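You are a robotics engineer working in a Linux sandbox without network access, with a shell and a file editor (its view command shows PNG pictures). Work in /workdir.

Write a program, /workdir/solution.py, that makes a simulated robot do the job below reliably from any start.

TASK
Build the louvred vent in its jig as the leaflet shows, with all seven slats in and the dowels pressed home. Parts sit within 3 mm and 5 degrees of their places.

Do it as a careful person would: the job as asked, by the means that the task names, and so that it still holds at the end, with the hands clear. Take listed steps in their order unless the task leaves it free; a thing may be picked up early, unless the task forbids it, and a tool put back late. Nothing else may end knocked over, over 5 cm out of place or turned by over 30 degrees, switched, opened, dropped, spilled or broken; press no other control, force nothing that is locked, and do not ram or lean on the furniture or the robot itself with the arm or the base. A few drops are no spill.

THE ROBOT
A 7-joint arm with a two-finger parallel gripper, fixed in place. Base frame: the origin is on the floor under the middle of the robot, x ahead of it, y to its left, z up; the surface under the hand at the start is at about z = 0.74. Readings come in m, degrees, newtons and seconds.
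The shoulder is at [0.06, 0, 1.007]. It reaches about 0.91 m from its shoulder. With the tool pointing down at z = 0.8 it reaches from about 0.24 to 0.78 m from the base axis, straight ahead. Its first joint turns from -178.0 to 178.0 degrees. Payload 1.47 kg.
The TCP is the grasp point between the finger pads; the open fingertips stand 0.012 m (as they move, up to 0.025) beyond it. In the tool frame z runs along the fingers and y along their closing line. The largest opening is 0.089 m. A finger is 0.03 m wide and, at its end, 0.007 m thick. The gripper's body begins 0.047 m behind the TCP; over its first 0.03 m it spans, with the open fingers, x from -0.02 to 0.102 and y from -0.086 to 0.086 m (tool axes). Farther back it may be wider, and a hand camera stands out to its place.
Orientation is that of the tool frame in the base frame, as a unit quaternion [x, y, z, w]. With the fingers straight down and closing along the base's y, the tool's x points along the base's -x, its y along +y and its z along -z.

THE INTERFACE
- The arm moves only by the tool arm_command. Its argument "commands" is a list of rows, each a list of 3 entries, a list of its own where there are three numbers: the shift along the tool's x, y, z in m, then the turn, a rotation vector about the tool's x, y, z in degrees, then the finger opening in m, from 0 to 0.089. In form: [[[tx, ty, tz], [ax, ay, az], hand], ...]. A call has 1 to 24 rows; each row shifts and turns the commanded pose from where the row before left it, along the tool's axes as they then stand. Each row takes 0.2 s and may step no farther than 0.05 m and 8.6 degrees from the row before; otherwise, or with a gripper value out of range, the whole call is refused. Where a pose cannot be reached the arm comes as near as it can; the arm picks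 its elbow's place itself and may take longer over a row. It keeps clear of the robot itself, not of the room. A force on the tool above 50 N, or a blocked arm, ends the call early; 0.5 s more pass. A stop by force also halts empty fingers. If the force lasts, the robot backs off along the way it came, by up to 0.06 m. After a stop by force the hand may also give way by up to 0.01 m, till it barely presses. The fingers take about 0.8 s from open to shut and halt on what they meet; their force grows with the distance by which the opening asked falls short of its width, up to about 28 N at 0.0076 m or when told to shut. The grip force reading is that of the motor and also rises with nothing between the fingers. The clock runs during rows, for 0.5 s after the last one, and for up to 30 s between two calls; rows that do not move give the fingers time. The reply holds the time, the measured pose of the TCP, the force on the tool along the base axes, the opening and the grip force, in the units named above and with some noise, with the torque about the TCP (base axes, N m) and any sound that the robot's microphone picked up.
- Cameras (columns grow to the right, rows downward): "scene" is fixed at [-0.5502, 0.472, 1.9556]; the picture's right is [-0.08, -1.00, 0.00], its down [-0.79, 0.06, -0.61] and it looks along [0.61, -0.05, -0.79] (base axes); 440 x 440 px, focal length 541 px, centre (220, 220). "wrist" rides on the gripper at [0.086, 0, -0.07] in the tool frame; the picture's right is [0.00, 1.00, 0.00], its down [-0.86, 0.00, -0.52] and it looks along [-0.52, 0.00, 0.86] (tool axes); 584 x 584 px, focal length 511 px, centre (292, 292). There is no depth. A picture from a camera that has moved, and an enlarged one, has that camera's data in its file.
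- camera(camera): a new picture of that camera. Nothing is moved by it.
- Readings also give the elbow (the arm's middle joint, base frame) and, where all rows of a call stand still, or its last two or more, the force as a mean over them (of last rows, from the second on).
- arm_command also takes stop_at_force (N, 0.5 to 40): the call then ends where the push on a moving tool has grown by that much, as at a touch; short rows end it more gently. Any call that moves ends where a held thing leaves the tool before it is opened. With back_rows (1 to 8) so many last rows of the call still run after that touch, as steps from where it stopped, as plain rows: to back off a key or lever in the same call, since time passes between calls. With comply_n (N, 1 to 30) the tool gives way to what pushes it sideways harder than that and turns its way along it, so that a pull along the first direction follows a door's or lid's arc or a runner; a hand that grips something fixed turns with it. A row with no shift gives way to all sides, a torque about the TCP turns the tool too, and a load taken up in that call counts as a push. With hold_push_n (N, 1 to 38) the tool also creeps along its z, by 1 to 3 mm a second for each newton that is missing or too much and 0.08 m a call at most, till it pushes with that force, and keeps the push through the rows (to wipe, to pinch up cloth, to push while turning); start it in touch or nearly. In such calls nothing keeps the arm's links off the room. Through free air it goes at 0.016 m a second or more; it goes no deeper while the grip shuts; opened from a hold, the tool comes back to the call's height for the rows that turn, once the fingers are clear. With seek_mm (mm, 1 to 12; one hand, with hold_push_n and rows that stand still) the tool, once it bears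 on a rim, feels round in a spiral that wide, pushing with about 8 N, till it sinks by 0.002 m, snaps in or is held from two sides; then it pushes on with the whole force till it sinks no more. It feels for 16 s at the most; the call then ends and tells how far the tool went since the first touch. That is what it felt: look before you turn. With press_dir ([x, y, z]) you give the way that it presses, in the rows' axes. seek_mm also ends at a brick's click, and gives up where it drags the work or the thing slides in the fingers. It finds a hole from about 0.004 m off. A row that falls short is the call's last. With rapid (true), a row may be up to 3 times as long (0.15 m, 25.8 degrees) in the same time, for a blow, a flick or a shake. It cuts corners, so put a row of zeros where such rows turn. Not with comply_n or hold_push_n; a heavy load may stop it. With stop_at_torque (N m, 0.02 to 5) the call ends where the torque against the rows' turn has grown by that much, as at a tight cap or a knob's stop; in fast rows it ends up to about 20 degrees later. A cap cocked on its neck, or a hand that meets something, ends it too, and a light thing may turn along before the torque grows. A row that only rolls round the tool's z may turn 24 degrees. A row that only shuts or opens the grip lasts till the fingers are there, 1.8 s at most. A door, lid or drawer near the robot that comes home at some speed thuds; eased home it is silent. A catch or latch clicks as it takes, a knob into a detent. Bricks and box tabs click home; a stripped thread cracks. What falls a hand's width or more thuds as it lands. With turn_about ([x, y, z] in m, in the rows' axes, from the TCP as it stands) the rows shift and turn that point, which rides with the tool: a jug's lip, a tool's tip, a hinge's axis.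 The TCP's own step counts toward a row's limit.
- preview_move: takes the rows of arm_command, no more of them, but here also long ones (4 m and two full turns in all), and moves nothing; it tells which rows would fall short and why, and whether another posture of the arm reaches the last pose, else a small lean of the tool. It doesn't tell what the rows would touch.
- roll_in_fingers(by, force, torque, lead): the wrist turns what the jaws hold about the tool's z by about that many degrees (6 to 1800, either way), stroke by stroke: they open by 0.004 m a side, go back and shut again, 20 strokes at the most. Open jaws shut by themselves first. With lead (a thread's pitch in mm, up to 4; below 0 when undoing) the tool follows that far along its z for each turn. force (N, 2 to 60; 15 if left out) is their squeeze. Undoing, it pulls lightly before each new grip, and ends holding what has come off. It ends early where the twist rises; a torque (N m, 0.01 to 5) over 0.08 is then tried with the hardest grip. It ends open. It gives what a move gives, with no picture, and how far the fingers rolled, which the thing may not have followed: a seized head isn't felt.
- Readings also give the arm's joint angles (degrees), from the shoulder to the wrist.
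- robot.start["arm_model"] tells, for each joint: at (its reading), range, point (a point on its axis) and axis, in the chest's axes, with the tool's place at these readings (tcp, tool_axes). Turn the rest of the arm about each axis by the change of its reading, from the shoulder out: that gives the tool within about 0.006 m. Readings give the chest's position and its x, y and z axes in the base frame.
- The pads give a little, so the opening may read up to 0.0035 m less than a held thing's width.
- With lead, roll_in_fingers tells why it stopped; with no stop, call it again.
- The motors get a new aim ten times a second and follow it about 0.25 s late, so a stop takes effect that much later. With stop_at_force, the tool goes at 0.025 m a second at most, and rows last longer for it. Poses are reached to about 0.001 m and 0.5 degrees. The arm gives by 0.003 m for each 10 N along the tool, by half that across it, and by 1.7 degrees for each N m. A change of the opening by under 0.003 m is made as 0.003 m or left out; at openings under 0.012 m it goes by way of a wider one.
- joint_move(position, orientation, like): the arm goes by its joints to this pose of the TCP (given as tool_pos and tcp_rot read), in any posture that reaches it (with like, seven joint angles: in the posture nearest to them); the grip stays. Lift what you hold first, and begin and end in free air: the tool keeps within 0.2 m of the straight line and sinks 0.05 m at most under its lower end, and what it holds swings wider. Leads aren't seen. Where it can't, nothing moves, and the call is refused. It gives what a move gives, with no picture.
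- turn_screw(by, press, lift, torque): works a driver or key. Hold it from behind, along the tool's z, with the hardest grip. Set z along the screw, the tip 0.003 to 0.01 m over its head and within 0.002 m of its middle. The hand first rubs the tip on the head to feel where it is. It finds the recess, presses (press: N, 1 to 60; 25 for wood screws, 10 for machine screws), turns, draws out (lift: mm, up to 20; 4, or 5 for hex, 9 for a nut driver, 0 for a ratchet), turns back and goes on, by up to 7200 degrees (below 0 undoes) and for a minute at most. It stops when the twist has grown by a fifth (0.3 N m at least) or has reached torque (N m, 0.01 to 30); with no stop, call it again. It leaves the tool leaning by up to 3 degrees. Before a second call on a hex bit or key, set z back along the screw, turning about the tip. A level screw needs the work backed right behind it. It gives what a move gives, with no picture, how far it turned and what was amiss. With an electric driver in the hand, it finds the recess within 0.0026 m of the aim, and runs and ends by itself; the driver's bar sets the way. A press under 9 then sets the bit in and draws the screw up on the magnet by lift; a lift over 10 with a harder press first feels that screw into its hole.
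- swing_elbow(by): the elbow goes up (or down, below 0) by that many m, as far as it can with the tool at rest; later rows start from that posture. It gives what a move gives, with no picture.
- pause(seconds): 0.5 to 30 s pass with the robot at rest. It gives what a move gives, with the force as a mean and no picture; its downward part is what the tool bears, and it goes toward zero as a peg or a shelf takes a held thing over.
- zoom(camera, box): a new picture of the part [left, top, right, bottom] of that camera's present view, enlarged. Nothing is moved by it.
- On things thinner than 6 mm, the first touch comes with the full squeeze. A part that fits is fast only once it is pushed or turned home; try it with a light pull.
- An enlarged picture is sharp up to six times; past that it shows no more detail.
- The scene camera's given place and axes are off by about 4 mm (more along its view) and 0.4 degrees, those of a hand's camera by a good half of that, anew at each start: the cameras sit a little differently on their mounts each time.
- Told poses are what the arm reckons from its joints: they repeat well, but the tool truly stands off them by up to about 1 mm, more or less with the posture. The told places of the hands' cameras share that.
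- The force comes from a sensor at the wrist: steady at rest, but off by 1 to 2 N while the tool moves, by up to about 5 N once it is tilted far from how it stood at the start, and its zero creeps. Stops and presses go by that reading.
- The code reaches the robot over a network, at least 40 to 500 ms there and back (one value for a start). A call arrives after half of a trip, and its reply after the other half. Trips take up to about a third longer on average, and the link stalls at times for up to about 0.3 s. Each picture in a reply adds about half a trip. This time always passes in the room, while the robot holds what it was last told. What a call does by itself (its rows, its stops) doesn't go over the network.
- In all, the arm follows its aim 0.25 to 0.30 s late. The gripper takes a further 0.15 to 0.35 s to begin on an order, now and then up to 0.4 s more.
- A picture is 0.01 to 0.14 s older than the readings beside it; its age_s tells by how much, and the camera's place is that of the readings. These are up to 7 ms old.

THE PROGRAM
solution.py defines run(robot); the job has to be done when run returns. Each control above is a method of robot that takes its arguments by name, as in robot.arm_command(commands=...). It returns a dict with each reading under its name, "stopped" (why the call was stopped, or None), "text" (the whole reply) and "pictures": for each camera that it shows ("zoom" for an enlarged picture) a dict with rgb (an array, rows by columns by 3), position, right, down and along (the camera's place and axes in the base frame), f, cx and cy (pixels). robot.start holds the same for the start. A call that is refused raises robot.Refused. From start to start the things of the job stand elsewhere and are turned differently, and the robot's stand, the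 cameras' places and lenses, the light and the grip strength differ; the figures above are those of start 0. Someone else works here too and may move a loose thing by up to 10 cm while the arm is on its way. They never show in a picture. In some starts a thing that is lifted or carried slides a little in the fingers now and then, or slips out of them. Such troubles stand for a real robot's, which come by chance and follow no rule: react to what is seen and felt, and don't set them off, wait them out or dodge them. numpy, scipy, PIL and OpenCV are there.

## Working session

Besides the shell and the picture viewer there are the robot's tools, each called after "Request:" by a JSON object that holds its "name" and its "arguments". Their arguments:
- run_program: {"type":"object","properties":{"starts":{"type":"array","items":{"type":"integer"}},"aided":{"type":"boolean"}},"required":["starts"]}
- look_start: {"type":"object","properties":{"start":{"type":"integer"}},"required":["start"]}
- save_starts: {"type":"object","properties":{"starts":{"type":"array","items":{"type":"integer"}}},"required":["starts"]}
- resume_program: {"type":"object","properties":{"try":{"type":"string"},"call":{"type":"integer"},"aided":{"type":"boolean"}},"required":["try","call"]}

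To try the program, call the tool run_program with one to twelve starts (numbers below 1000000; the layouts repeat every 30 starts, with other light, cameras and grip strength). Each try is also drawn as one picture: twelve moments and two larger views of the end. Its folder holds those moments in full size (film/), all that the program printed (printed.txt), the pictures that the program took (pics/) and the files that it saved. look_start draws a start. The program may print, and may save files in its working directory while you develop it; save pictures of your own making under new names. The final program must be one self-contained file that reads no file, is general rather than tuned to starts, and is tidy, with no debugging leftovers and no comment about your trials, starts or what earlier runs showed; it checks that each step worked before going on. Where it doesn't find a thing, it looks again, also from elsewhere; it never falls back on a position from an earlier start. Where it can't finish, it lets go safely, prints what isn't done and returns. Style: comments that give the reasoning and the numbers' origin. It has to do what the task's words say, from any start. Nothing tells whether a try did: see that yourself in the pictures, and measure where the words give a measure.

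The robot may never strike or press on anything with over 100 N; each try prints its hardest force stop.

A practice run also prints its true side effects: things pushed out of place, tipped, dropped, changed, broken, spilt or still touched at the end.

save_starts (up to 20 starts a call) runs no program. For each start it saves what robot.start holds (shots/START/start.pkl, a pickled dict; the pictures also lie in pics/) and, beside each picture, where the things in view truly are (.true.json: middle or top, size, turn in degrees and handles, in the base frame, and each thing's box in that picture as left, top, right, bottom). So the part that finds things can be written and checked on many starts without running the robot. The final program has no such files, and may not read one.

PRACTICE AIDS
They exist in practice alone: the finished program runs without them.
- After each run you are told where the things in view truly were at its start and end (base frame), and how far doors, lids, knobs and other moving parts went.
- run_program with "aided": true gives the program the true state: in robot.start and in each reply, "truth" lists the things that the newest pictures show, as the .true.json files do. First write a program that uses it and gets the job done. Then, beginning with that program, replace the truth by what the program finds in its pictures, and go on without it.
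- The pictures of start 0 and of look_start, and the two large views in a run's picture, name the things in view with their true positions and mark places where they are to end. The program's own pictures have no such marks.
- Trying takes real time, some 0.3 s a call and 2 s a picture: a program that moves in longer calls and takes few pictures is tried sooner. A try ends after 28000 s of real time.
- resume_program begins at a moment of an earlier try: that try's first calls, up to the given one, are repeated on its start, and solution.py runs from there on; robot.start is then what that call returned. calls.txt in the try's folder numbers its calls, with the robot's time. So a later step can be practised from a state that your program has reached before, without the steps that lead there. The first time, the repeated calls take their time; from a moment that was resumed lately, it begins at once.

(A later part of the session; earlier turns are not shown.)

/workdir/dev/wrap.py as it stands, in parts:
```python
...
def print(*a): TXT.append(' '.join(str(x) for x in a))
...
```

```bash
cd /workdir && cat src/f_plan.py
```

```text
# ---------------------------------------------------------------------------- planning

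SPARE = 0.010        # the fingers come in this much wider than a part
LET_GO = 0.006       # and open by this much to let go of it
ROOM = 0.0015        # the least gap between the hand and anything else


class Room:
    """What the hand has to keep clear of: things and walls as boxes, and the bench under them."""

    def __init__(self, things, walls, level):
        self.boxes, self.walls, self.level = things + walls, walls, level
        self.points = box_outline(things, 0.006)

    def gap(self, T, hand):
        corners = apply(inv(T), self.points)
        corners = corners[((corners > hand.points.min(0) - 0.02) & (corners < hand.points.max(0) + 0.02)).all(1)]
        return min(gap(apply(T, hand.points), self.boxes), gap(corners, hand.boxes) if len(corners) else 1)

    def clear(self, T, hand):
        """The gap for work at T. The bench's height is known best, and a wall has to leave room to open and turn."""
        if hand.lowest(T) < self.level or gap(apply(T, BODY_POINTS), self.walls) < 0.04:
            return -1
        return self.gap(T, hand)


@functools.cache
def close_edges(kind, roll):
    """A kind's edges for close pictures from the side that this roll turns up, in that side's frame."""
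    return moved(turn('x', -roll), balanced(kind.outline, 4)) if roll else kind.close


class Grip:
    """A way to hold a thing, with the pads' lowest corner `depth` under its top.

    The hand is turned by `yaw` against the thing; at 0 the fingers close along its y and the camera is
    on its +x side. The pads lie `offset` from its middle toward the camera's side. `lean` tips the fingers
    that way, which lifts the camera. With a `roll` about its length, another of its faces counts as its top.
    `cost` ranks the grips of one kind.
    """

    def __init__(self, kind, cost, offset, lean, depth, yaw, roll):
        self.cost, self.lean, self.face, self.edges = cost, lean, turn('x', roll), close_edges(kind, roll)
        self.way = self.face[:3, 2]
        self.half = half = np.abs(kind.half @ self.face[:3, :3])
        self.width = 2 * half[0 if yaw % 180 else 1]
        self.loose = max(self.width + LET_GO, 0.0125)   # narrower openings go by way of a wider one
        a = np.radians(lean)
        tips = shift(offset + PAD * np.cos(a) * np.clip(lean / 45, -1, 1), 0, half[2] - depth + PAD * abs(np.sin(a)))
        self.tool = self.face @ turn('z', yaw) @ tips @ DOWN @ turn('y', lean) @ shift(z=-tip(self.width))
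        self.pivot = apply(turn('z', yaw), (offset, 0, half[2] - depth / 2))   # in the face's frame


def grips(kind, choices, yaws=(0, 180), rolls=(0,)):
    """choices are (cost, offset, lean, depth) in mm and degrees; those that bring the palm too near are left out."""
    every = [Grip(kind, cost, offset * MM, lean, depth * MM, yaw, roll)
             for cost, offset, lean, depth in choices for yaw in yaws for roll in rolls]
    return [grip for grip in every if gap(apply(grip.tool, BODY_POINTS), [(np.eye(4), kind.half)]) > 0]


def carrying(kind, offsets, depths, rolls=(0,)):
    """Grips that only have to carry a thing; the best is upright, deep and over the middle."""
    return grips(kind, [(abs(offset) / max(offsets) + abs(lean) / 30 + i / 2, offset, lean, depth)
                        for offset in sorted({*offsets, *(-offset for offset in offsets)})
                        for i, depth in enumerate(depths) for lean in (0, 15, -15, 30, -30, 45, 60)], rolls=rolls)


# A dowel close by the jig, or far off and lying crosswise, can only be taken by its ends.
CARRYING_GRIPS = {
    **{kind: carrying(kind, (0, 30, 60, 90), (28, 18)) for kind in JAMBS.values()},
    RAIL: carrying(RAIL, (0, 20, 40, 58), (28, 14)),
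    SLAT: carrying(SLAT, (0, 25, 50), (18,)),
    DOWEL: carrying(DOWEL, (0, 9), (9.2, 8.2)) + grips(DOWEL, [(1.2, offset, 0, 9.2) for offset in (20, -20)]) + grips(
        DOWEL, [(0.8, 0, 0, 9.2), (1.1, 11, 0, 9.2), (1.1, -11, 0, 9.2), (1.4, 2, 20, 9.2), (1.4, -2, -20, 9.2),
                (1.8, 0, 33, 9.2), (2.3, 0, 45, 9.2), (2.8, 2, 60, 9.2), (3, 0, 0, 8.2)], yaws=(90, 270)),
    STRIP: carrying(STRIP, (0, 40, 80), (11.5,)),
}

# For parts that have fallen over. The shallower grips stay above the jig's plate or a strip close by.
FALLEN_GRIPS = {
    **{kind: carrying(kind, (0, 30, 70), (20, 8.5), (90, 270)) + carrying(kind, (0, 30, 70), (28, 18), (180,))
       for kind in JAMBS.values()},
    RAIL: carrying(RAIL, (0, 25, 55), (15, 8), (90, 270)),
    SLAT: carrying(SLAT, (0, 25, 50, 70), (11, 6.2, 5.3), (90, 270)) + carrying(SLAT, (0, 25, 50, 70), (12, 7), (0, 180)),
    DOWEL: [],
    STRIP: carrying(STRIP, (0, 40, 80), (28, 18), (90, 270)),
}

# A strip too far off for any grip is raked in: the open fingers lean over it and come down behind it.
RAKES = grips(STRIP, [(lean / 30, 41, lean, 10.5) for lean in (25, 35, 45, 55)], yaws=(90, 270))

# Grips for building in. The camera sees about 80 mm ahead of the pads, so rails, slats and strips
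# are held such that an end or a hole is in view. A lying dowel is taken by one end with the hand
# leaning 60 degrees, which leaves it leaning 30 degrees the other way once the dowel stands up.
FITTING_GRIPS = {
    **{kind: CARRYING_GRIPS[kind] for kind in JAMBS.values()},
    RAIL: grips(RAIL, [(cost + i / 2, offset, lean, depth) for i, depth in enumerate((28, 20)) for cost, offset, lean
                            in ((0, 0, 15), (0.4, 15, 0), (0.6, 0, 30), (1.2, 35, -12), (1.5, -10, 45))]),
    SLAT: grips(SLAT, [(lean / 50 + abs(aside) / 20, max(0, 12 - lean) + aside, lean, 13 + lean / 10)
                            for lean in (0, 15, 23, 30, 35, 40, 50, 60) for aside in (0, 15, -15)[:2 + (lean > 20)]]),
    DOWEL: grips(DOWEL, [(abs(lean - 60) / 10, -7, lean, 9.2) for lean in (60, 55, 63)]),
    STRIP: grips(STRIP, [(abs(offset) / 50 + lean / 50, offset, lean, 11.5) for offset, lean in
                              ((40, 0), (65, 0), (90, 0), (22, 15), (45, 15), (8, 30), (35, 30))]),
}


# Ways into the guides, in mm: a shift toward the end on the camera's side, a shift across, and how far that end and
# the other are past the guides' rim. A jamb or a slat has 1 mm of play or less, so one end goes in first with room
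# to spare and then guides the other. A slat meets its groove's lower wall 7.7 mm before the sharp lip of the upper
# one, so it passes the first on the far side and then leans on it to pass the lip.
JAMB_ENTRY = [(-3, 0, -4, -12), (-3, 0, 5, -3), (1, 0, 5, -3), (1, 0, 5, 5), (0, 0, 7, 7)]
SLAT_ENTRY = [(-2, -1, -4, -10), (-2, -1, 4, -2), (0.8, -1, 4, -2), (0.8, -1, 4, 4), (0, 1, 4, 4), (0, 1, 11.5, 11.5)]
PLAIN_ENTRY = [(0, 0, -4, -4), (0, 0, 7, 7)]
# After a miss the part is aimed anew: higher, as it may have slid down in the fingers, and then off to each side by
# a little more than its play (mm along, across, up).
AIMS = [(0, 0, 0), (0, 0, 2), (1.5, 0, 0), (-1.5, 0, 0), (0, 1.4, 1), (0, -1.4, 0), (3, 0, 0), (-3, 0, 0)]
# A dowel's chamfer finds its hole from 1.9 mm off (mm toward the camera, and aside).
DOWEL_AIMS = [(0, 0), (-2.4, 0), (2.4, 0), (0, 2.2), (0, -2.2), (-4.6, 0), (4.6, 0)]
SLOT_AIMS = [0, 2.2, -2.2, 4.4, -4.4, 6.6, -6.6]   # and so does a slat's with a slot of its block


class Seat:
    """Where a part belongs. It goes in along the frame's -z and first meets its guides `travel` before home.

    `lies` are its possible poses in that frame. The hand takes it in at least to `least` before
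    home, and at most to `most`, with a push of no more than `push`. From `tight` before home on it may sit fast.
    """

    def __init__(self, name, kind, frame, lies, travel, entry=PLAIN_ENTRY, least=0.0, most=0.0, push=14, tight=0.0):
        self.name, self.kind, self.frame, self.lies = name, kind, frame, lies
        self.travel, self.entry, self.least, self.most, self.push, self.tight = travel, entry, least, most, push, tight

    def stations(self, ahead, up):
        """The entry, begun `up` mm higher, as moves in the seat's frame.

        ahead is 1 if the camera is on the frame's +x side, else -1.
        """
        half, entry = self.kind.half, np.array(self.entry, float)
        entry[:-1, 2:] -= up
        return [shift(ahead * along, across, self.travel - (lead + trail) / 2 - half[2])
                @ turn('y', np.degrees(ahead * (lead - trail) / (2 * half[0]))) @ shift(z=half[2])
                for along, across, lead, trail in entry * MM]

    def foot(self, T):
        """The level, along the way in, of the foremost corner of a part at T."""
        return apply(inv(self.frame) @ T, CORNERS * self.kind.half)[:, 2].min()

    def backed(self, T, by):
        return shift(*self.frame[:3, 2] * by) @ T

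    def error(self, T):
        """How far a part at T is from home: along the way in, across it, and in degrees."""
        offset = apply(inv(self.frame), T[:3, 3])
        if self.kind is DOWEL:
            angle = np.degrees(np.arccos(min(1, abs(T[:3, 0] @ self.frame[:3, 2]))))
        else:
            angle = min(apart(self.frame @ self.lies[0] @ twin, T)[1] for twin in self.kind.twins)
        return offset[2], np.linalg.norm(offset[:2]), angle

    def guides(self, T):
        """Whether a part at T is in so far that it can be left to itself or pressed home."""
        along, across, angle = self.error(T)
        return along < self.least + 0.003 and across < 0.004 and angle < (12 if self.kind is DOWEL else 2.5)


class Planner:
    def __init__(self, kinematics):
        self.kinematics = kinematics

    def posture(self, T, room):
        """Joint angles for T with the forearm clear of the room, or None."""
        q = self.kinematics.solve(T)
        if q is None or gap(self.kinematics.link_points(q), room.boxes) < 0.05:
            return None
        return q

    def stand(self, T, way, room, hand):
        """The cost of having the hand at T, which it leaves along `way`, and the posture there."""
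        q = self.posture(T, room)
        if q is None or self.kinematics.solve_from(raised(T, 0.03), q) is None:
            return np.inf, None
        least = min(room.clear(shift(*by * way) @ T, hand) for by in (0, 0.01, 0.025))
        if least < ROOM:
            return np.inf, None
        return self.kinematics.strain(q) + max(0, 0.006 - least) / 0.004, q

    def lookout(self, T, way, room):
        """A pose 65 mm from T along `way` for the open hand, a little aside where reach or room ask for it; or None."""
        inward = self.kinematics.bearing(T[:3, 3]) + 180
        for by, aside in [(0, 0), *itertools.product((0.02, 0.04), (0, 45, -45, 90, -90, 180))]:
            over = shift(*by * turn('z', inward + aside)[:3, 0] + 0.065 * way) @ T
            if self.posture(over, room) is not None and room.gap(over, bare_hand(OPEN)) > 0.012:
                return over
        return None

    def release(self, seat, T, room, grip, least=ROOM):
        """How far before home the hand has to let go, T being its pose with the part at home."""
        for short in np.arange(seat.most, seat.least + 1e-6, 1.5 * MM):
            if room.clear(seat.backed(T, short), bare_hand(grip.loose)) >= least:
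                return short
        return None

    def takes(self, thing, choices, room):
        """(cost, grip, posture) for each grip that the hand can take on the thing, by the grips' rank."""
        for grip in sorted(choices, key=lambda grip: grip.cost):
            T, way = thing.pose @ grip.tool, thing.pose[:3, :3] @ grip.way
            if T[2, 2] < -0.3:   # fingers that point farther up would take the wrist down to the bench
                cost, q = self.stand(T, way, room, bare_hand(grip.width + SPARE + 2 * thing.play))
                if q is not None and self.lookout(T, way, room) is not None:
                    yield grip.cost + cost, grip, q

    def transfer(self, takes, seat, room):
        """The best (cost, grip, lie) to bring a thing to the seat, or None."""
        best, best_cost = None, np.inf
        for take_cost, grip, start in takes:
            if grip.cost >= best_cost:
                break
            for lie in seat.lies:
                T = seat.frame @ lie @ grip.tool
                q = self.posture(seat.backed(T, seat.least), room) if take_cost < best_cost and T[2, 2] < -0.3 else None
                if q is None:
                    continue
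                cost = take_cost + self.kinematics.strain(q) + abs(q[6] - start[6]) / 400
                if cost >= best_cost or self.kinematics.solve_from(raised(seat.backed(T, seat.travel), 0.04), q) is None:
                    continue
                short = self.release(seat, T, room, grip)
                if short is not None and cost + (short - seat.most) / 0.006 < best_cost:
                    best_cost = cost + (short - seat.most) / 0.006
                    best = best_cost, grip, lie
        return best

    def shifted(self, T, q, by, bend=15):
        """T shifted by that vector, or by as much of it as the joints allow, and the posture there."""
        for part in (1, 0.75, 0.5, 0.25)[:4 * by.any()]:
            solved = self.kinematics.solve_from(shift(*part * by) @ T, q, bend)
            if solved is not None:
                return shift(*part * by) @ T, solved
        return T, q

    def leg(self, start, goal, room, hand, height):
        """From over start to over goal in an even sweep of the joints, at the lowest clear level `height` or more up.

        start and goal are (pose, posture). Returns the poses on the way, or None.
        """
        kinematics = self.kinematics
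        ends = [(kinematics.bearing(T[:3, 3]), kinematics.radius(T[:3, 3])) for T, _ in (start, goal)]
        for level in room.level + height + np.array([0, 0.015, 0.03, 0.05, 0.08, 0.12, 0.17, 0.22, 0.27]):
            def lifted(T, q):
                return self.shifted(T, q, UP * max(0, level - hand.lowest(T)))

            (A, qa), (B, qb) = lifted(*start), lifted(*goal)
            count = int(max(np.abs(qb - qa).max() / 6.5, apart(A, B)[0] / 0.035, apart(A, B)[1] / 7.5)) + 1
            sweep = []
            for q, (bearing, radius) in zip(np.linspace(qa, qb, count + 1)[1:-1], np.linspace(*ends, count + 1)[1:]):
                T = kinematics.forward(q)[0]
                if hand.loaded:   # a turning wrist would swing the load out over the bench's edge, so keep it on an arc
                    T, q = self.shifted(T, q, apply(flat(*kinematics.shoulder[:2], T[2, 3], bearing), (radius, 0, 0)) - T[:3, 3])
                T, q = lifted(T, q)
                if (room.gap(T, hand) < 0.012 or hand.lowest(T) < room.level + 0.03
                        or gap(kinematics.link_points(q), room.boxes) < 0.045):
                    break
                sweep.append(T)
            else:
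                if count == 1 or min(room.gap(T, hand) for T in (A, B)) > 0.008:
                    # The arm lags its aim and would cut the corners without a still row at each.
                    return [A, A, *sweep, B, B]
        return None

    def swing(self, start, goal, room, hand):
        """Postures that lead from start to goal at one pose; or just start, if that is near enough or there is no way.

        Between two postures the hand strays from its pose, by some centimetres for a wide swing of the elbow.
        So the steps are short enough for it to keep half of its room and, near the work, its height.
        """
        kinematics = self.kinematics
        T = kinematics.forward(start)[0]
        least, lowest = room.gap(T, hand) / 2, min(hand.lowest(T) - 0.003, room.level + 0.15)

        def clear(a, b):
            for q in np.linspace(a, b, int(np.abs(b - a).max() / 4) + 3):
                strayed = kinematics.forward(q)[0]
                if (room.gap(strayed, hand) < least or hand.lowest(strayed) < lowest
                        or gap(kinematics.link_points(q), room.boxes) < 0.045):
                    return False
            return True

        for count in (1, 2, 4, 8) * int(np.abs(goal - start).max() > 12):
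            steps = [kinematics.solve_from(T, q, bend=0) for q in np.linspace(start, goal, count + 1)[1:]]
            if all(q is not None for q in steps) and all(clear(a, b) for a, b in zip([start] + steps, steps)):
                return steps
        return [start]

    def drawn_in(self, T):
        """The hand at T's bearing and at an easy reach, fingers down, as (pose, posture)."""
        shoulder = self.kinematics.shoulder
        T = flat(*shoulder[:2], max(T[2, 3], shoulder[2] - 0.1), self.kinematics.bearing(T[:3, 3])) @ shift(0.4) @ DOWN
        return T, self.kinematics.solve(T)

    def route(self, start, goal, room, hand, height):
        """Poses from start to goal, both (pose, posture), or None. The hand may have to be drawn in to pass the leaflet."""
        for vias in ([], [start], [goal], [start, goal]):
            stops = [start] + [self.drawn_in(T) for T, _ in vias] + [goal]
            if all(q is not None for _, q in stops):
                legs = [self.leg(a, b, room, hand, height) for a, b in zip(stops, stops[1:])]
                if all(legs):
                    return sum(legs, []) + [goal[0]]
        return None
```

```bash
cd /workdir && cat src/a_head.py src/b_arm.py
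```

```text
"""Build the louvred vent: two jambs, two end rails, seven slats, four dowels, two cover strips.

Poses are 4 x 4 matrices in the base frame, lengths are metres and angles degrees.
The jig's frame has its origin in the middle of the plate's top, x along the jambs and away
from the robot, y to the left and z up.
"""
import contextlib
import copy
import functools
import itertools
import re

import cv2
import numpy as np
import scipy.fft
from scipy.ndimage import gaussian_filter1d, maximum_filter1d
from scipy.spatial import ConvexHull
from scipy.spatial.transform import Rotation

MM = 0.001
UP = np.array([0, 0, 1.0])


class Trouble(Exception):
    """A step did not work; the caller may look again and retry."""


class NoWay(Trouble):
    """No clear way leads to a pose."""


# ---------------------------------------------------------------------------- poses

def pose(rot=None, pos=(0, 0, 0)):
    T = np.eye(4)
    if rot is not None:
        T[:3, :3] = rot
    T[:3, 3] = pos
    return T


def shift(x=0.0, y=0.0, z=0.0):
    return pose(pos=(x, y, z))


def turn(axis, degrees):
    return pose(Rotation.from_euler(axis, degrees, degrees=True).as_matrix())


def nudge(v):
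    """A pose from a shift (m) and a rotation vector (rad)."""
    return pose(Rotation.from_rotvec(v[3:]).as_matrix(), v[:3])


def inv(T):
    return pose(T[:3, :3].T, -T[:3, :3].T @ T[:3, 3])


def apply(T, points):
    return np.asarray(points) @ T[:3, :3].T + T[:3, 3]


def rotvec(T):
    return Rotation.from_matrix(T[:3, :3]).as_rotvec()


def apart(A, B):
    """Distance and angle between two poses."""
    D = inv(A) @ B
    return np.linalg.norm(D[:3, 3]), np.degrees(np.linalg.norm(rotvec(D)))


def between(A, B, s):
    """The pose a fraction s of the way from A to B."""
    rot = A[:3, :3] @ Rotation.from_rotvec(s * rotvec(inv(A) @ B)).as_matrix()
    return pose(rot, A[:3, 3] + s * (B[:3, 3] - A[:3, 3]))


def flat(x, y, z, heading):
    return shift(x, y, z) @ turn('z', heading)


def heading(v):
    return np.degrees(np.arctan2(v[1], v[0]))


def wrap(degrees):
    return (degrees + 180) % 360 - 180


def raised(T, by):
    return shift(z=by) @ T


def box(x, y, z):
    """A box from its three spans, as (pose, half sizes)."""
    spans = np.array([x, y, z], float)
    return pose(pos=spans.mean(1)), np.abs(spans[:, 1] - spans[:, 0]) / 2


def placed(T, boxes):
    return [(T @ B, half) for B, half in boxes]


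CORNERS = np.array(list(itertools.product((-1, 1), repeat=3)), float)


def box_outline(boxes, spacing):
    """Points along the twelve edges of each box."""
    points = []
    for B, half in boxes:
        for axis in range(3):
            along = np.linspace(-1, 1, 2 + int(2 * half[axis] / spacing))
            for corner in CORNERS[CORNERS[:, axis] > 0]:
                line = np.tile(corner, (len(along), 1))
                line[:, axis] = along
                points.append(apply(B, line * half))
    return np.vstack(points)


def gap(points, boxes):
    """Least distance from the points to the boxes, below zero inside one."""
    middle = points.mean(0)
    reach = np.linalg.norm(points - middle, axis=1).max()
    least = 0.05
    for B, half in boxes:
        if np.linalg.norm(np.maximum(np.abs((middle - B[:3, 3]) @ B[:3, :3]) - half, 0)) - reach > max(least, 0):
            continue
        out = np.abs((points - B[:3, 3]) @ B[:3, :3]) - half
        least = min(least, (np.linalg.norm(np.maximum(out, 0), axis=1) + np.minimum(out.max(1), 0)).min())
    return least


def first_hit(eye, rays, boxes):
    """How far along each ray, in its own lengths, it first meets a box; infinite if it meets none."""
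    first = np.full(len(rays), np.inf)
    for B, half in boxes:
        origin, along = (eye - B[:3, 3]) @ B[:3, :3], rays @ B[:3, :3]
        along[np.abs(along) < 1e-9] = 1e-9
        a, b = (-half - origin) / along, (half - origin) / along
        enter, leave = np.minimum(a, b).max(1), np.maximum(a, b).min(1)
        first = np.where((enter < leave) & (leave > 0), np.minimum(first, enter), first)
    return first


# ---------------------------------------------------------------------------- the hand and the arm

OPEN = 0.089
PAD = 0.015            # half the width of a pad
DOWN = turn('x', 180)  # fingers down, the camera on the +x side
STRAIGHT = 23          # joint 4 with the arm stretched
CAMERA_TILT = 31.15    # the wrist camera looks this far from the fingers' direction
WRIST_CAMERA = shift(0.0856, 0, -0.0696) @ turn('y', -CAMERA_TILT) @ turn('z', 90)


def tip(opening):
    """How far the fingertips stand beyond the TCP; the linkage swings them along an arc."""
    return np.interp(opening, [0, 0.02, 0.045, 0.07, OPEN], [0.0244, 0.0252, 0.0236, 0.0185, 0.0124])


def finger_boxes(opening):
    """Pads, their backing and the linkage in the tool frame, as measured on the hand's outline."""
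    t, w = tip(opening), opening / 2
    elbow_y = np.interp(opening, [0, 0.02, 0.045, OPEN], [0.051, 0.061, 0.071, 0.086])
    elbow_z = np.interp(opening, [0, 0.02, 0.045, OPEN], [-0.036, -0.041, -0.049, -0.066])
    boxes = []
    for side in (-1, 1):
        boxes += [box((-PAD, PAD), (side * w, side * (w + 0.007)), (t - 0.040, t)),
                  box((-0.008, 0.008), (side * (w + 0.007), side * (w + 0.0135)), (t - 0.050, t - 0.008)),
                  box((-0.014, 0.014), (side * (w + 0.004), side * (w + 0.016)), (t - 0.066, t - 0.038))]
        a, b = np.array([0, side * (w + 0.014), t - 0.047]), np.array([0, side * elbow_y, elbow_z])
        slope = np.degrees(np.arctan2(b[2] - a[2], b[1] - a[1]))
        boxes.append((shift(*(a + b) / 2) @ turn('x', slope) @ shift(z=-side * 0.006),
                      np.array([0.007, np.linalg.norm(b - a) / 2, 0.007])))
    return boxes


BODY_BOXES = [box((-0.028, 0.028), (-0.052, 0.052), (-0.080, -0.047)),
              box((-0.036, 0.036), (-0.052, 0.052), (-0.150, -0.080)),
              box((-0.058, -0.034), (-0.017, 0.017), (-0.120, -0.080)),   # the cable's plug
              box((0.071, 0.108), (-0.014, 0.014), (-0.100, -0.063)),     # the camera
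              box((-0.045, 0.045), (-0.045, 0.045), (-0.290, -0.150))]    # the last wrist link
BODY_POINTS = box_outline(BODY_BOXES, 0.008)


class Hand:
    """The hand at one opening, with what it holds, as boxes and as points on their edges."""

    def __init__(self, opening, load=()):
        fingers = finger_boxes(opening)
        self.loaded, self.boxes = bool(load), fingers + BODY_BOXES + list(load)
        self.points = np.vstack([box_outline(fingers + list(load), 0.005), BODY_POINTS])

    def lowest(self, T):
        return (self.points @ T[2, :3]).min() + T[2, 3]


bare_hand = functools.cache(Hand)


class Kinematics:
    """The arm's model from robot.start, used to choose poses that it reaches in an easy posture."""

    def __init__(self, start):
        model, chest = start['arm_model'], np.array(start['chest position'])
        self.zero = np.array(model['at'])
        self.low, self.high = np.array(model['range']).T + [[5], [-5]]
        self.points = np.array(model['point']) + chest
        self.axes = np.array(model['axis']) / np.linalg.norm(model['axis'], axis=1)[:, None]
        self.tool = pose(Rotation.from_matrix(np.array(model['tool_axes']).T).as_matrix(), model['tcp'] + chest)
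        self.shoulder = self.points[1]

    def forward(self, q):
        """The tool's pose, and a point on and the direction of each joint's axis."""
        turns = Rotation.from_rotvec(self.axes * np.radians(q - self.zero)[:, None]).as_matrix()
        R, t = np.eye(3), np.zeros(3)
        points, axes = np.empty((7, 3)), np.empty((7, 3))
        for i in range(7):
            points[i], axes[i] = R @ self.points[i] + t, R @ self.axes[i]
            R = R @ turns[i]
            t = points[i] - R @ self.points[i]
        return pose(R, t) @ self.tool, points, axes

    def bearing(self, point):
        return heading(point - self.shoulder)

    def radius(self, point):
        return np.linalg.norm((point - self.shoulder)[:2])

    def solve_from(self, T, q, bend=15):
        """Damped Newton steps with joint 3 held, since it only swings the elbow.

        The elbow has to stay bent by `bend`; 15 degrees leave 6 mm of reach for the model's error.
        """
        q, free = np.array(q, float), [0, 1, 3, 4, 5, 6]
        for _ in range(30):
            now, points, axes = self.forward(q)
            error = np.r_[T[:3, 3] - now[:3, 3], 0.3 * rotvec(T @ inv(now))]
            if np.linalg.norm(error) < 0.3 * MM:
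                return q if q[3] > STRAIGHT + bend else None
            J = np.vstack([np.cross(axes, now[:3, 3] - points).T, 0.3 * axes.T])[:, free]
            step = np.degrees(np.linalg.solve(J.T @ J + 2e-4 * np.eye(6), J.T @ error))
            q[free] += step * min(1, 25 / np.abs(step).max())
            q = np.clip(q, self.low, self.high)
        return None

    def solve(self, T, strict=True):
        """Joint angles that reach T with the elbow up and, if strict, the wrist bent inward; or None."""
        behind = apply(T, (0, 0, -0.247))  # where the last joint's axis passes the wrist
        span = np.linalg.norm(behind - self.shoulder)
        if strict and (not 0.17 < span < 0.72 or self.radius(behind) < 0.13):
            return None
        arm = [self.bearing(behind), np.interp(span, (0.2, 0.45, 0.7), (-30, 5, 65)), 0,
               np.interp(span, (0.2, 0.45, 0.7), (170, 125, 30))]
        wrist = self.forward(np.r_[arm, 0, 0, 0])[0][:3, :3].T @ T[:3, :3]
        q5, q6, q7 = heading(-wrist[:, 2]), np.degrees(np.arccos(wrist[2, 2])), -heading(wrist[2])
        for roll in (q7, -np.sign(q7) * 165)[:1 + (abs(q7) > 150)]:
            q = self.solve_from(T, np.clip(arm + [q5, q6, roll], self.low, self.high), 15 if strict else 5)
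            if q is not None and (not strict or q[3] < 175 and q[5] > 12 and abs(q[4]) < 120):
                return q
        return None

    @staticmethod
    def strain(q):
        """Zero for an easy posture, about one where the arm is nearly stretched or folded, or a joint near its end.

        Turned by more than about 105 degrees, the arm comes near the robot's body.
        """
        return (np.maximum([(abs(q[0]) - 100) / 7, (60 - q[3]) / 20, (q[3] - 155) / 15, (abs(q[4]) - 80) / 40,
                            (30 - q[5]) / 20, (abs(q[6]) - 155) / 15], 0) ** 2).sum()

    def link_points(self, q):
        """The centre line of the forearm and wrist; these links are about 0.05 m in radius."""
        points = self.forward(q)[1]
        return np.vstack([np.linspace(points[3], points[4], 8), np.linspace(points[4], points[6], 4)])


class Arm:
    """Sends rows. They are relative to the commanded pose, so that pose is kept here as `aim`."""

    def __init__(self, robot):
        self.robot = robot
        self.reply = robot.start
        self.kinematics = Kinematics(robot.start)
        self.aim = self.measured
        self.aim_is_exact = False
        self.opening = OPEN

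    @property
    def measured(self):
        return pose(Rotation.from_quat(self.reply['tcp_rot']).as_matrix(), self.reply['tool_pos'])

    @property
    def joints(self):
        return np.array(self.reply['joint angles'])

    def follow(self, poses, step=0.03, degrees=7.0, rest=0, **options):
        """Go through the poses in straight lines; returns the reason of a stop, or None."""
        path = [self.aim]
        for T in poses:
            start = path[-1]
            distance, angle = apart(start, T)
            count = int(max(1, np.ceil(distance / step - 1e-6), np.ceil(angle / degrees - 1e-6)))
            path += [between(start, T, (i + 1) / count) for i in range(count)]
        path += [path[-1]] * rest
        for first in range(0, len(path) - 1, 24):
            part = path[first:first + 25]
            steps = [inv(A) @ B for A, B in zip(part, part[1:])]
            rows = [[D[:3, 3].tolist(), np.degrees(rotvec(D)).tolist(), float(self.opening)] for D in steps]
            self.reply = self.robot.arm_command(commands=rows, **options)
            self.aim = part[-1]
            if self.reply['stopped']:
                self.aim = self.stopped_at(part)
                self.aim_is_exact = False
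                if 'left the tool' in self.reply['stopped']:
                    raise Trouble('the part slipped out of the fingers')
                return self.reply['stopped']
            if 'out of reach' in self.reply['text']:
                self.aim, self.aim_is_exact = self.measured, False
                raise Trouble('a pose is out of reach')
        return None

    def stopped_at(self, path):
        """After a stop at a touch the commanded pose lies on the row's line, abreast of the tool."""
        row = re.search(r'row (\d+)', self.reply['stopped'])
        if not row or "row's line" not in self.reply['stopped']:
            return self.measured
        A, B = path[int(row.group(1)) - 1], path[int(row.group(1))]
        line = B[:3, 3] - A[:3, 3]
        if np.linalg.norm(line) < 1e-6:
            return B
        along = (self.measured[:3, 3] - A[:3, 3]) @ line / (line @ line)
        return pose(B[:3, :3], A[:3, 3] + along * line)

    def move(self, *poses, **options):
        """A move through free air, which has to arrive."""
        stopped = self.follow(poses, **options)
        if stopped:
            raise Trouble('a move was stopped: ' + stopped)
        # At rest the tool stands within about 1 mm and 0.7 degrees; after a wide swing it needs time to get there.
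        before = None
        for limit in (1.1, 1.2, 1.3, 1.6, 2.5, 4):
            goal, now = self.aim, self.measured
            distance, angle = apart(now, goal)
            if distance < limit * MM and angle < 0.7 * limit:
                return
            if before is not None and apart(before, now)[0] < 0.5 * MM:   # it rests, so `aim` has drifted from the robot's
                self.aim, self.aim_is_exact = now, False
            before = now
            if self.follow([goal], stop_at_force=5):
                break
        self.aim, self.aim_is_exact = self.measured, False
        raise Trouble('a pose was not reached')

    def set_fingers(self, opening):
        self.opening = opening
        self.follow([self.aim], rest=2)
        return self.reply['width']

    def take_posture(self, q):
        """In free air: take that posture by the joints, which also makes `aim` exact again."""
        if self.aim_is_exact and np.abs(self.joints - q).max() < 3:
            return
        try:
            self.reply = self.robot.joint_move(position=self.aim[:3, 3].tolist(), like=q.tolist(),
                                               orientation=Rotation.from_matrix(self.aim[:3, :3]).as_quat().tolist())
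        except self.robot.Refused:
            return
        self.aim_is_exact = not self.reply['stopped']
        if self.reply['stopped']:
            self.aim = self.measured
            raise Trouble('a change of posture was stopped')
```

```bash
cd /workdir && cat dev/wrap.py | head -120; grep -n "near rail" runs/035_start74/log.txt | head -20
```

```text
# ================= dev instrumentation
import pickle,time,traceback,builtins
np.set_printoptions(precision=2,suppress=True,linewidth=200)
LOG=[]; NCALL=[0]; TXT=[]
def print(*a): TXT.append(' '.join(str(x) for x in a))
def P6(T): return np.r_[T[:3,3]*1e3,np.degrees(rotvec(T))].round(2)
def P4(T): return np.r_[T[:3,3]*1e3,heading(T[:3,0])].round(1)
_init=Picture.__init__
def _pinit(self,data,camera):
    _init(self,data,camera); self.n=len(LOG); LOG.append(dict(data=data,fits=[],call=NCALL[0]))
Picture.__init__=_pinit
_fit=fit
def fit(edges,guess,pictures,spread,tint=WOOD,screens=(),camera_spread=None):
    r=_fit(edges,guess,pictures,spread,tint,screens,camera_spread)
    who=sys._getframe(1).f_code.co_name
    if who not in('find_things','jamb_like','find_leaflet','find_slat_block','right_way_round','<listcomp>','fit_closely'):
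        print('    fit',who,'pic',pictures[0].n,'d',P6(inv(guess)@r[0]),'share %.2f n %d'%r[1:])
        for p in pictures: LOG[p.n]['fits'].append(dict(who=who,edges=edges.astype(np.float32),guess=guess,T=r[0],spread=spread,tint=tint,screens=screens,err=p.camera.error,gain=p.camera.gain.copy(),mask=np.packbits(np.isnan(p.rgb[...,0]))))
    return r
import sys
class Spy:
    def __init__(s,r): s.r=r; s.start=r.start; s.Refused=r.Refused
    def __getattr__(s,n):
        def f(**k):
            NCALL[0]+=1; r=getattr(s.r,n)(**k)
            if n=='arm_command' and (len(k)>1 or r['stopped'] or sys._getframe(3).f_code.co_name=='enter'): print('    call',NCALL[0],'t',r['time_s'],'F',r['ft_force'],'M',r['torque'],'w',r['width'],(r['stopped'] or '')[:70])
            if 'short' in r['text'] or 'reach' in r['text'] or 'thud' in r['text'] or (r['stopped'] and 'as much as' not in r['stopped']) or 'sound' in r['text']: print('    TEXT',NCALL[0],r.get('joint angles'),r['text'].split('chest axes:')[-1][50:350].replace('\n',' | '))
            return r
        return f
def _trace(name,after=None):
    f=getattr(Builder,name)
    def g(self,*a,**k):
        r=f(self,*a,**k)
        if after: after(self,r,*a)
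        return r
    setattr(Builder,name,g)
_trace('travel',lambda s,r,*a:print('    at',P4(s.arm.aim),'q',s.arm.joints.round().astype(int),'off',P6(inv(s.arm.aim)@s.arm.measured)[:3]))
_sw=Planner.swing
def _swing(s,start,goal,room,hand):
    r=_sw(s,start,goal,room,hand)
    if len(r)>1 or np.abs(r[-1]-goal).max()>12 or np.abs(start-goal).max()>60: print('    SWING',len(r),start.round(),goal.round(),r[-1].round())
    return r
Planner.swing=_swing
_trace('calibrate',lambda s,r:print('JIG',P4(s.jig),'cam',P6(s.camera.error)))
_trace('take_stock',lambda s,r,*a:print('STOCK',[(t.kind.name,*P4(t.pose).round().astype(int).tolist()) for t in s.loose],None if s.leaflet is None else P4(s.leaflet)))
_trace('pick',lambda s,r,t,g:print('  picked',t.kind.name,'grip',P6(g.tool),'cost',round(g.cost,2),'w',s.arm.reply['width']))
_trace('enter',lambda s,r,seat,lie,drift,aim:print('  entered',r,'aim',aim,'drift',(P6(inv(seat.frame)@drift@seat.frame))[[0,1,2,5]]))
_trace('insert_dowel',lambda s,r,seat,lie:print('  entered True dowel',P6(inv(seat.frame)@s.arm.measured@s.hold)[:3]))
_trace('back_out',lambda s,r:print('  backed out',r))
_sh=Builder.see_hold
def _see_hold(s,pic):
    h=s.hold; pv=shift(*s.grip.pivot); r=_sh(s,pic)
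    if s.held.kind is not DOWEL: print('    hold pic',pic.n,r,P6(inv(h@pv)@s.hold@pv)[[0,1,2,4]])
    return r
Builder.see_hold=_see_hold
_gl=Grain.locate
def _loc(s,pic,guess,pivot):
    r=_gl(s,pic,guess,pivot); pv=shift(*pivot); print('    grain %.2f'%r[1],P6(inv(guess@pv)@r[0]@pv)[[0,2,4]]); return r
Grain.locate=_loc
_fc=fit_closely
def fit_closely(edges,guess,picture,spread,tint,screens=(),least=0.4):
    r=_fc(edges,guess,picture,spread,tint,screens,least); who=sys._getframe(1).f_code.co_name
    if who=='see_part' or r is None: print('    close',who,'pic',picture.n,None if r is None else P6(inv(guess)@r))
    LOG[picture.n]['fits'].append(dict(who=who,edges=edges.astype(np.float32),guess=guess,T=guess if r is None else r,spread=spread,tint=tint,screens=screens,err=picture.camera.error,gain=picture.camera.gain.copy(),mask=np.packbits(np.isnan(picture.rgb[...,0]))))
    return r
_trace('press',lambda s,r,*a:print('  pressed, left %.1f'%(r*1e3)))
_trace('check',lambda s,r,*a:print('  checked, left %.1f'%(r*1e3)))
_err=Seat.error
def _e(self,T):
    r=_err(self,T)
    if sys._getframe(1).f_code.co_name=='enter': print('    seat error %.1f %.1f %.1f'%(r[0]*1e3,r[1]*1e3,r[2]))
    return r
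Seat.error=_e
_trace('feel_plate',lambda s,r:print('LEVEL',s.level))
_trace('set_down',lambda s,r,*a:print('  set down',P4(s.loose[-1].pose)))
_trace('look_into_jig',lambda s,r,*a:print('  frame',[(n,P4(inv(s.jig)@t.pose)) for n,t in s.built.items() if 'jamb' in n]))
_trace('find_fallen',lambda s,r,k,*a:print('FALLEN',k.name,[(P4(t.pose),t.pose[2,:3].round(2)) for t in s.loose[-1:]*r]))
_ls=Leftovers.search
def _search(s,half,guesses,anywhere=True):
    r=_ls(s,half,guesses,anywhere); print('    leftovers',len(s.views),'pics cover %.2f'%r[1],None if r[0] is None else (P4(r[0]),r[0][2,:3].round(2))); return r
Leftovers.search=_search
_trace('stage',lambda s,r,t,c,axis,onw,seat=None:print('  stage axis',axis,'onward' if seat else 'open',r,len(c)))
_trace('drag',lambda s,r,*a:print('  dragged'))
_trace('bear',lambda s,r,seat,home,idle,force,until:print('    bear',force,'left %.1f'%(r*1e3),'felt',(np.array(s.arm.reply['ft_force'])-idle).round(1)))
_ts=Builder.take_stock
def _take_stock(s,needed,pictures=None):
    save_state(s,'stateS%d.pkl'%len(LOG)); print('TAKE stock pic',len(LOG),[k.name for k in needed][:2]); _ts(s,needed,pictures)
Builder.take_stock=_take_stock
def save_state(b,name):
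    th=lambda t:(t.kind.name,t.pose,t.stray)
    pickle.dump(dict(call=NCALL[0],err=b.camera.error,gain=b.camera.gain,level=b.level,jig=b.jig,leaflet=b.leaflet,loose=[th(t) for t in b.loose],built={n:th(t) for n,t in b.built.items()},aim=b.arm.aim,opening=b.arm.opening,model=MODEL[0]),open(name,'wb'))
def load_state(b,d):
    K={k.name:k for k in KINDS}; th=lambda t:Thing(K[t[0]],*t[1:])
    b.camera.error,b.level,b.jig,b.leaflet=d['err'],d['level'],d['jig'],d['leaflet']; b.loose=[th(t) for t in d['loose']]; b.built={n:th(t) for n,t in d['built'].items()}
    b.camera.gain=d['gain']; b.measured_up=True; b.done=set(b.built)
    b.arm.aim,b.arm.opening=d['aim'],d['opening']; NCALL[0]=d['call']
_pb=Builder.put_back
def _put_back(s):
    try: return _pb(s)
    except Trouble as t: print('    put_back failed:',t,s.arm.joints.round()); raise
Builder.put_back=_put_back
MODEL=[None]; SKIP=(); NAMES=list(STEPS); T0=time.time(); NTR=[0]
Builder.to_do=lambda s:[n for i,n in enumerate(NAMES) if n not in s.done and FIRST<=i<LAST and i not in SKIP]
_bi=Builder.build_in
def _build_in(s,name):
    i=NAMES.index(name); save_state(s,'state%d.pkl'%i if not os.path.exists('state%d.pkl'%i) else 'state%d_%d.pkl'%(i,NTR[0])); print('STEP',i,name,'call',NCALL[0],'t',s.arm.reply['time_s'],'real',round(time.time()-T0)); _bi(s,name)
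Builder.build_in=_build_in
_rec=Builder.recover
def _recover(s):
    NTR[0]+=1; print('  recover call',NCALL[0],'w',s.arm.reply['width'],P4(s.arm.measured),s.arm.joints.round()); s.robot.camera(camera='scene'); s.snap(); _rec(s)
Builder.recover=_recover
import os
def run(robot):
    robot=Spy(robot)
    if STATE: robot.start={**robot.start,**STATE['model']}
    MODEL[0]={k:robot.start[k] for k in('arm_model','chest position')}
    b=Builder(robot)
    try:
66:STEP 2 near rail call 66 t 151.2 real 181
117:Trouble: the near rail stands 27 mm proud.
150:STEP 2 near rail call 180 t 361.1 real 429
```

```bash
cd /workdir && cat dev/ed.py; cat dev/mk.py
```

```text
def sub(f,a,b,n=1):
    s=open(f).read(); assert s.count(a)>=1,(f,a); open(f,'w').write(s.replace(a,b) if n==0 else s.replace(a,b,n))
def cut(f,a,b,new):
    s=open(f).read(); i=s.index(a); j=s.index(b,i); open(f,'w').write(s[:i]+new+s[j:])
A,B,C,D,E,F,G=['/workdir/src/'+n+'.py' for n in('a_head','b_arm','c_eyes','d_parts','e_find','f_plan','g_build')]
W='/workdir/dev/wrap.py'
import sys,glob,pickle
# mk.py final | mk.py first last [run]
src=''.join(open(f).read() for f in sorted(glob.glob('/workdir/src/*.py')))
if sys.argv[1]!='final':
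    first,last=int(sys.argv[1]),int(sys.argv[2]); st=None
    if len(sys.argv)>3:
        r=sys.argv[3].split(':'); d=glob.glob('/workdir/runs/%03d_start%s'%(int(r[0]),r[1] if r[1:] else '*'))[0]; st=open(d+'/state%d.pkl'%first,'rb').read(); print(d,'call',pickle.loads(st)['call'])
    src+=open('/workdir/dev/wrap.py').read()+'\nFIRST,LAST=%d,%d\nSTATE=%s\n'%(first,last,'pickle.loads(%r)'%st if st else None)
    src+=open(sys.argv[4]).read() if len(sys.argv)>4 else 'EXTRA=None\n'
open('/workdir/solution.py','w').write(src)
```

```bash
cd /workdir && sed -n 66,120p runs/035_start74/log.txt | cut -c1-190; sed -n 120,200p dev/wrap.py
```

```text
STEP 2 near rail call 66 t 151.2 real 181
    call 68 t 157.6 F [-0.1, -0.3, -0.1] M [0.04, -0.02, -0.01] w 0.0885 
    call 69 t 158.5 F [-0.1, -0.2, -0.1] M [0.03, -0.01, -0.01] w 0.0885 
    at [305.9 280.  858.3  40.9] q [ 54   0  -6 135   2  57   5] off [-0.33  0.58 -0.25]
    close see_part pic 20 [-0.32  0.32  0.    0.    0.    0.44]
    call 73 t 165.5 F [0.1, -0.1, -0.1] M [0.02, 0.0, -0.01] w 0.0279 
    call 75 t 169.1 F [-0.1, -0.5, -0.6] M [0.07, -0.03, -0.02] w 0.018 
  picked end rail grip [-36.31   0.    30.69   0.   168.     0.  ] cost 1.7 w 0.018
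    at [175.2 346.  865.9 134.6] q [ 67  -7  10 142 -11  52 -50] off [-0.03 -0.7   0.01]
    grain 0.80 [ 6.91 -3.66 -1.05]
    close see_hold pic 21 None
    hold pic 21 True [ 6.91  0.   -3.66 -1.05]
    fit see_frame pic 21 d [-0.08 -0.07  0.04  0.    0.   -0.01] share 0.94 n 77
    call 78 t 177.3 F [-0.1, -0.1, -0.5] M [0.03, -0.01, 0.0] w 0.018 
    call 79 t 179.6 F [-0.1, -2.5, 6.6] M [0.09, 0.13, 0.03] w 0.018 
    call 80 t 181.3 F [0.3, -0.3, -0.5] M [0.06, 0.06, -0.01] w 0.018 stopped in row 5: the force on the tool changed by as much as was aske
    call 81 t 182.8 F [0.3, -0.3, -0.5] M [0.06, 0.06, -0.01] w 0.018 stopped in row 4: the force on the tool changed by as much as was aske
    call 82 t 184.3 F [0.0, 0.0, -0.4] M [0.02, 0.02, -0.01] w 0.018 stopped in row 4: the force on the tool changed by as much as was aske
    call 83 t 185.8 F [0.0, -0.3, -0.5] M [0.05, 0.02, -0.01] w 0.018 stopped in row 4: the force on the tool changed by as much as was aske
    call 84 t 187.3 F [0.1, 0.0, -0.6] M [0.01, 0.03, -0.02] w 0.018 stopped in row 4: the force on the tool changed by as much as was aske
    call 85 t 188.8 F [0.1, 0.0, -0.7] M [0.02, 0.02, -0.01] w 0.018 stopped in row 4: the force on the tool changed by as much as was aske
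    call 86 t 190.2 F [0.0, -1.1, 0.9] M [0.04, 0.04, 0.01] w 0.018 stopped in row 4: the force on the tool changed by as much as was aske
    grain 0.73 [ 4.98  4.52 19.92]
    close see_hold pic 22 None
    hold pic 22 True [ 4.98 -0.    4.52 19.92]
    seat error 20.8 1.8 20.2
  entered False aim (0, 0, 0) drift [ 0.01  0.1   0.04 -0.01]
    call 88 t 192.6 F [0.3, -0.2, -0.6] M [0.03, 0.06, -0.02] w 0.018 
    call 89 t 196.3 F [0.0, -0.2, -0.7] M [0.04, 0.0, -0.01] w 0.018 
  backed out True
    call 91 t 199.2 F [0.0, -0.1, -0.7] M [0.02, 0.0, -0.01] w 0.018 
    grain 0.61 [ -9.96 -10.75  10.41]
    hold pic 23 True [-2.9   0.02 -3.77 -2.09]
    fit see_frame pic 23 d [-0.47  0.08 -0.07  0.    0.   -0.01] share 0.87 n 90
    call 94 t 203.6 F [0.1, 0.0, -0.5] M [0.03, 0.03, -0.02] w 0.018 
    call 95 t 206.1 F [0.3, -0.4, 0.8] M [0.04, 0.01, -0.01] w 0.018 
    call 96 t 207.4 F [0.2, 0.1, -0.6] M [0.01, 0.04, -0.02] w 0.018 stopped in row 4: the force on the tool changed by as much as was aske
    call 97 t 208.9 F [0.1, -0.1, -0.6] M [0.03, 0.01, -0.01] w 0.018 stopped in row 4: the force on the tool changed by as much as was aske
    call 98 t 210.4 F [0.0, 0.1, -0.8] M [0.0, 0.0, -0.02] w 0.018 stopped in row 4: the force on the tool changed by as much as was aske
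    grain 0.34 [  8.89  12.95 -18.13]
    hold pic 24 True [-0.26 -0.08 -4.89  2.26]
    seat error 29.7 1.6 2.5
  entered True aim (0, 0, 2) drift [ 0.38  0.27 -0.07 -0.01]
    at [182.1 339.  876.  134.9] q [ 61 -13   9 147   3  46 -67] off [0.04 0.42 0.5 ]
    call 104 t 222.3 F [0.1, -0.3, 0.5] M [0.01, 0.02, -0.01] w 0.0 stopped in row 15: the force on the tool changed by as much as was ask
    bear 28 left 26.9 felt [-1.   0.9 29.3]
  pressed, left 26.9
    at [182.1 339.  876.  134.9] q [ 61 -14  10 147   3  46 -67] off [-0.31 -0.08  0.  ]
    call 123 t 250.4 F [0.0, -0.7, 0.3] M [0.05, -0.02, -0.01] w 0.0 stopped in row 16: the force on the tool changed by as much as was ask
    bear 36 left 26.8 felt [ 0.9 -0.9 37.5]
  pressed, left 26.8
Trouble: the near rail stands 27 mm proud.
  recover call 143 w 0.0 [181.6 339.5 868.5 134.8] [ 60. -13.  10. 148.   3.  45. -67.]
    call 147 t 280.9 F [0.2, 0.0, -0.1] M [0.02, 0.03, -0.01] w 0.0 
    at [231.  475.1 972.3 134.9] q [ 59   5  10 111   6  62 -69] off [-0.19  0.28 -0.31]
    try:
        if STATE: load_state(b,STATE)
        if EXTRA: EXTRA(b)
        b.work()
        if b.to_do(): print('Not done',b.to_do()[0]); b.free_hand(); b.rise(0.1)
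        save_state(b,'state%d.pkl'%LAST); print('END call',NCALL[0],'t',b.arm.reply['time_s'],'real',round(time.time()-T0))
    except Exception: print(traceback.format_exc())
    pickle.dump(LOG,open('log.pkl','wb')); open('log.txt','w').write('\n'.join(TXT)+'\n')
    builtins.print('; '.join(t[:70] if t[:3]!='Tra' else t[-120:] for t in TXT if t[:3] in('Tro','Tra','END','Not'))[:600])
```

```bash
cd /workdir && cat > dev/st1.py <<'E'
import glob,re,collections
C=collections.Counter()
for f in sorted(glob.glob('runs/03[1-9]_start*/log.txt')):
    step=None; calls=[]
    for l in open(f):
        if l.startswith('STEP'): step=l.split()[2:4]; step=' '.join(step); calls=[]
        if 'fit see_frame' in l: calls=[]
        if l.strip().startswith('call'): calls.append(l)
        if 'seat error' in l: se=l.strip()
        if l.strip().startswith('entered') and step and 'dowel' not in l:
            kind='rail' if 'rail' in step else 'slat' if 'slat' in step else 'strip' if 'strip' in step else 'jamb'
            n=sum('stopped' in c for c in calls)
            C[kind,l.split()[1],n]+=1
            if kind=='rail' and n>=2: print(f[5:18],step,n,l.split()[1],se)
for k in sorted(C): print(k,C[k])
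E
python dev/st1.py
```

```text
035_start74/l near rail 7 False seat error 20.8 1.8 20.2
035_start74/l near rail 3 True seat error 29.7 1.6 2.5
('jamb', 'False', 0) 2
('jamb', 'False', 1) 2
('jamb', 'True', 0) 84
('jamb', 'True', 1) 3
('jamb', 'True', 2) 2
('rail', 'False', 0) 8
('rail', 'False', 1) 1
('rail', 'False', 7) 1
('rail', 'True', 0) 88
('rail', 'True', 3) 1
('slat', 'False', 0) 15
('slat', 'False', 1) 2
('slat', 'True', 0) 310
('strip', 'False', 0) 3
('strip', 'False', 1) 1
('strip', 'True', 0) 88
```

```bash
cd /workdir && cat > dev/st2.py <<'E'
import glob,re,collections,numpy as np
C=collections.defaultdict(list)
for f in sorted(glob.glob('runs/03[1-9]_start*/log.txt')):
    step=None; calls=[]
    for l in open(f):
        if l.startswith('STEP'): step=l.split()[2:4]; step=' '.join(step); calls=[]
        if 'fit see_frame' in l or l.strip().startswith('at ') or 'hold pic' in l and not calls[1:]: calls=[]
        m=re.match(r'\s+call \d+ t \S+ F (\[.*?\]) M (\[.*?\])(.*)',l)
        if m: calls.append((np.array(eval(m[1])),np.array(eval(m[2])),'stopped' in m[3]))
        if 'seat error' in l: se=l.strip()
        if l.strip().startswith('entered') and step and 'dowel' not in l:
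            kind='rail' if 'rail' in step else 'slat' if 'slat' in step else 'strip' if 'strip' in step else 'jamb'
            if len(calls)>1:
                d=[np.linalg.norm(c[0]-calls[0][0]).round(1) for c in calls[1:]]
                C[kind,l.split()[1]].append((d,f[5:17],step,se,[c[2] for c in calls[1:]]))
            calls=[]
for k in sorted(C):
    print(k,len(C[k]))
    for i in (0,-1):
        v=sorted(C[k],key=lambda x:-x[0][i])
        print('  idx',i,'pct',np.percentile([x[0][i] for x in v],[50,90,97,100]).round(1))
        if k[1]=='True':
            for x in v[:4]: print('     ',[float(a) for a in x[0]],*x[1:4])
E
python dev/st2.py
```

```text
('jamb', 'False') 4
  idx 0 pct [4.  4.1 4.1 4.1]
  idx -1 pct [ 7.2 15.7 16.2 16.4]
('jamb', 'True') 89
  idx 0 pct [ 1.   3.   4.4 10.3]
      [10.3, 10.1, 7.3, 4.5] 031_start15/ left jamb seat error 0.7 0.8 0.6
      [8.2, 8.2, 8.1, 7.0] 034_start45/ left jamb seat error -0.5 0.2 0.3
      [4.5, 5.3] 034_start61/ left jamb seat error -0.1 0.3 0.4
      [4.3, 5.1] 034_start61/ right jamb seat error -0.9 0.9 0.1
  idx -1 pct [3.7 5.  5.4 7. ]
      [8.2, 8.2, 8.1, 7.0] 034_start45/ left jamb seat error -0.5 0.2 0.3
      [0.7, 6.1] 035_start74/ left jamb seat error 0.0 0.9 0.2
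      [3.9, 5.6] 032_start40/ right jamb seat error 0.4 1.3 0.3
      [0.1, 5.3] 032_start42/ left jamb seat error 0.0 0.3 0.1
('rail', 'False') 10
  idx 0 pct [5.8 7.3 7.4 7.5]
  idx -1 pct [5.8 7.2 7.3 7.3]
('rail', 'True') 89
  idx 0 pct [0.3 0.8 1.4 1.7]
      [1.7, 4.3] 032_start49/ near rail seat error 0.2 0.3 0.5
      [1.4, 1.2] 031_start11/ far rail seat error 0.8 0.2 0.5
      [1.4, 3.4] 034_start44/ far rail seat error -0.5 0.6 0.3
      [1.4, 0.2, 0.1, 0.3] 035_start74/ near rail seat error 29.7 1.6 2.5
  idx -1 pct [ 3.6  6.2  9.2 11.9]
      [0.7, 11.9] 034_start44/ near rail seat error 2.0 3.2 0.6
      [0.1, 0.2, 0.2, 11.7] 032_start47/ near rail seat error 0.3 0.6 0.4
      [0.4, 10.3] 033_start70/ near rail seat error 0.2 0.6 0.5
      [0.1, 0.2, 0.1, 8.6] 034_start72/ near rail seat error 1.2 1.0 0.7
('slat', 'False') 17
  idx 0 pct [5.5 6.7 7.9 8.7]
  idx -1 pct [ 5.5  7.4 10.3 11.9]
('slat', 'True') 310
  idx 0 pct [2.6 3.4 3.9 7. ]
      [7.0, 16.9] 035_start64/ slat 7 seat error 36.9 3.9 0.7
      [4.3, 4.3, 1.8] 034_start72/ slat 3 seat error 31.8 0.9 0.2
      [4.2, 3.9, 4.0] 032_start46/ slat 4 seat error 29.9 0.5 0.4
      [4.2, 3.6, 0.8] 033_start70/ slat 1 seat error 37.8 1.7 0.2
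  idx -1 pct [ 1.8  3.4  3.9 16.9]
      [7.0, 16.9] 035_start64/ slat 7 seat error 36.9 3.9 0.7
      [3.8, 3.8, 4.6] 032_start31/ slat 7 seat error 30.4 0.8 0.2
      [3.4, 3.6, 4.4] 033_start33/ slat 2 seat error 30.1 1.1 0.1
      [0.2, 0.3, 3.5, 4.1] 035_start74/ slat 3 seat error 29.8 1.9 0.3
('strip', 'False') 4
  idx 0 pct [11.  12.  12.3 12.4]
  idx -1 pct [11.  12.  12.3 12.4]
('strip', 'True') 88
  idx 0 pct [0.4 1.  1.4 2.1]
      [2.1, 2.1] 032_start47/ left strip seat error -1.3 0.5 0.7
      [1.4, 4.3] 033_start36/ left strip seat error -0.9 0.7 0.2
      [1.4, 3.9] 033_start39/ right strip seat error -0.3 0.6 0.3
      [1.4, 1.6] 034_start61/ right strip seat error -1.1 0.6 0.2
  idx -1 pct [ 2.1  4.3  6.  10.3]
      [0.1, 0.3, 0.7, 10.3] 032_start40/ right strip seat error -0.0 0.1 0.7
      [0.4, 7.9] 034_start44/ right strip seat error 0.2 0.7 0.4
      [0.1, 6.7] 033_start33/ right strip seat error -1.2 0.7 0.2
      [0.2, 5.5] 033_start34/ right strip seat error 0.0 1.0 0.6
```

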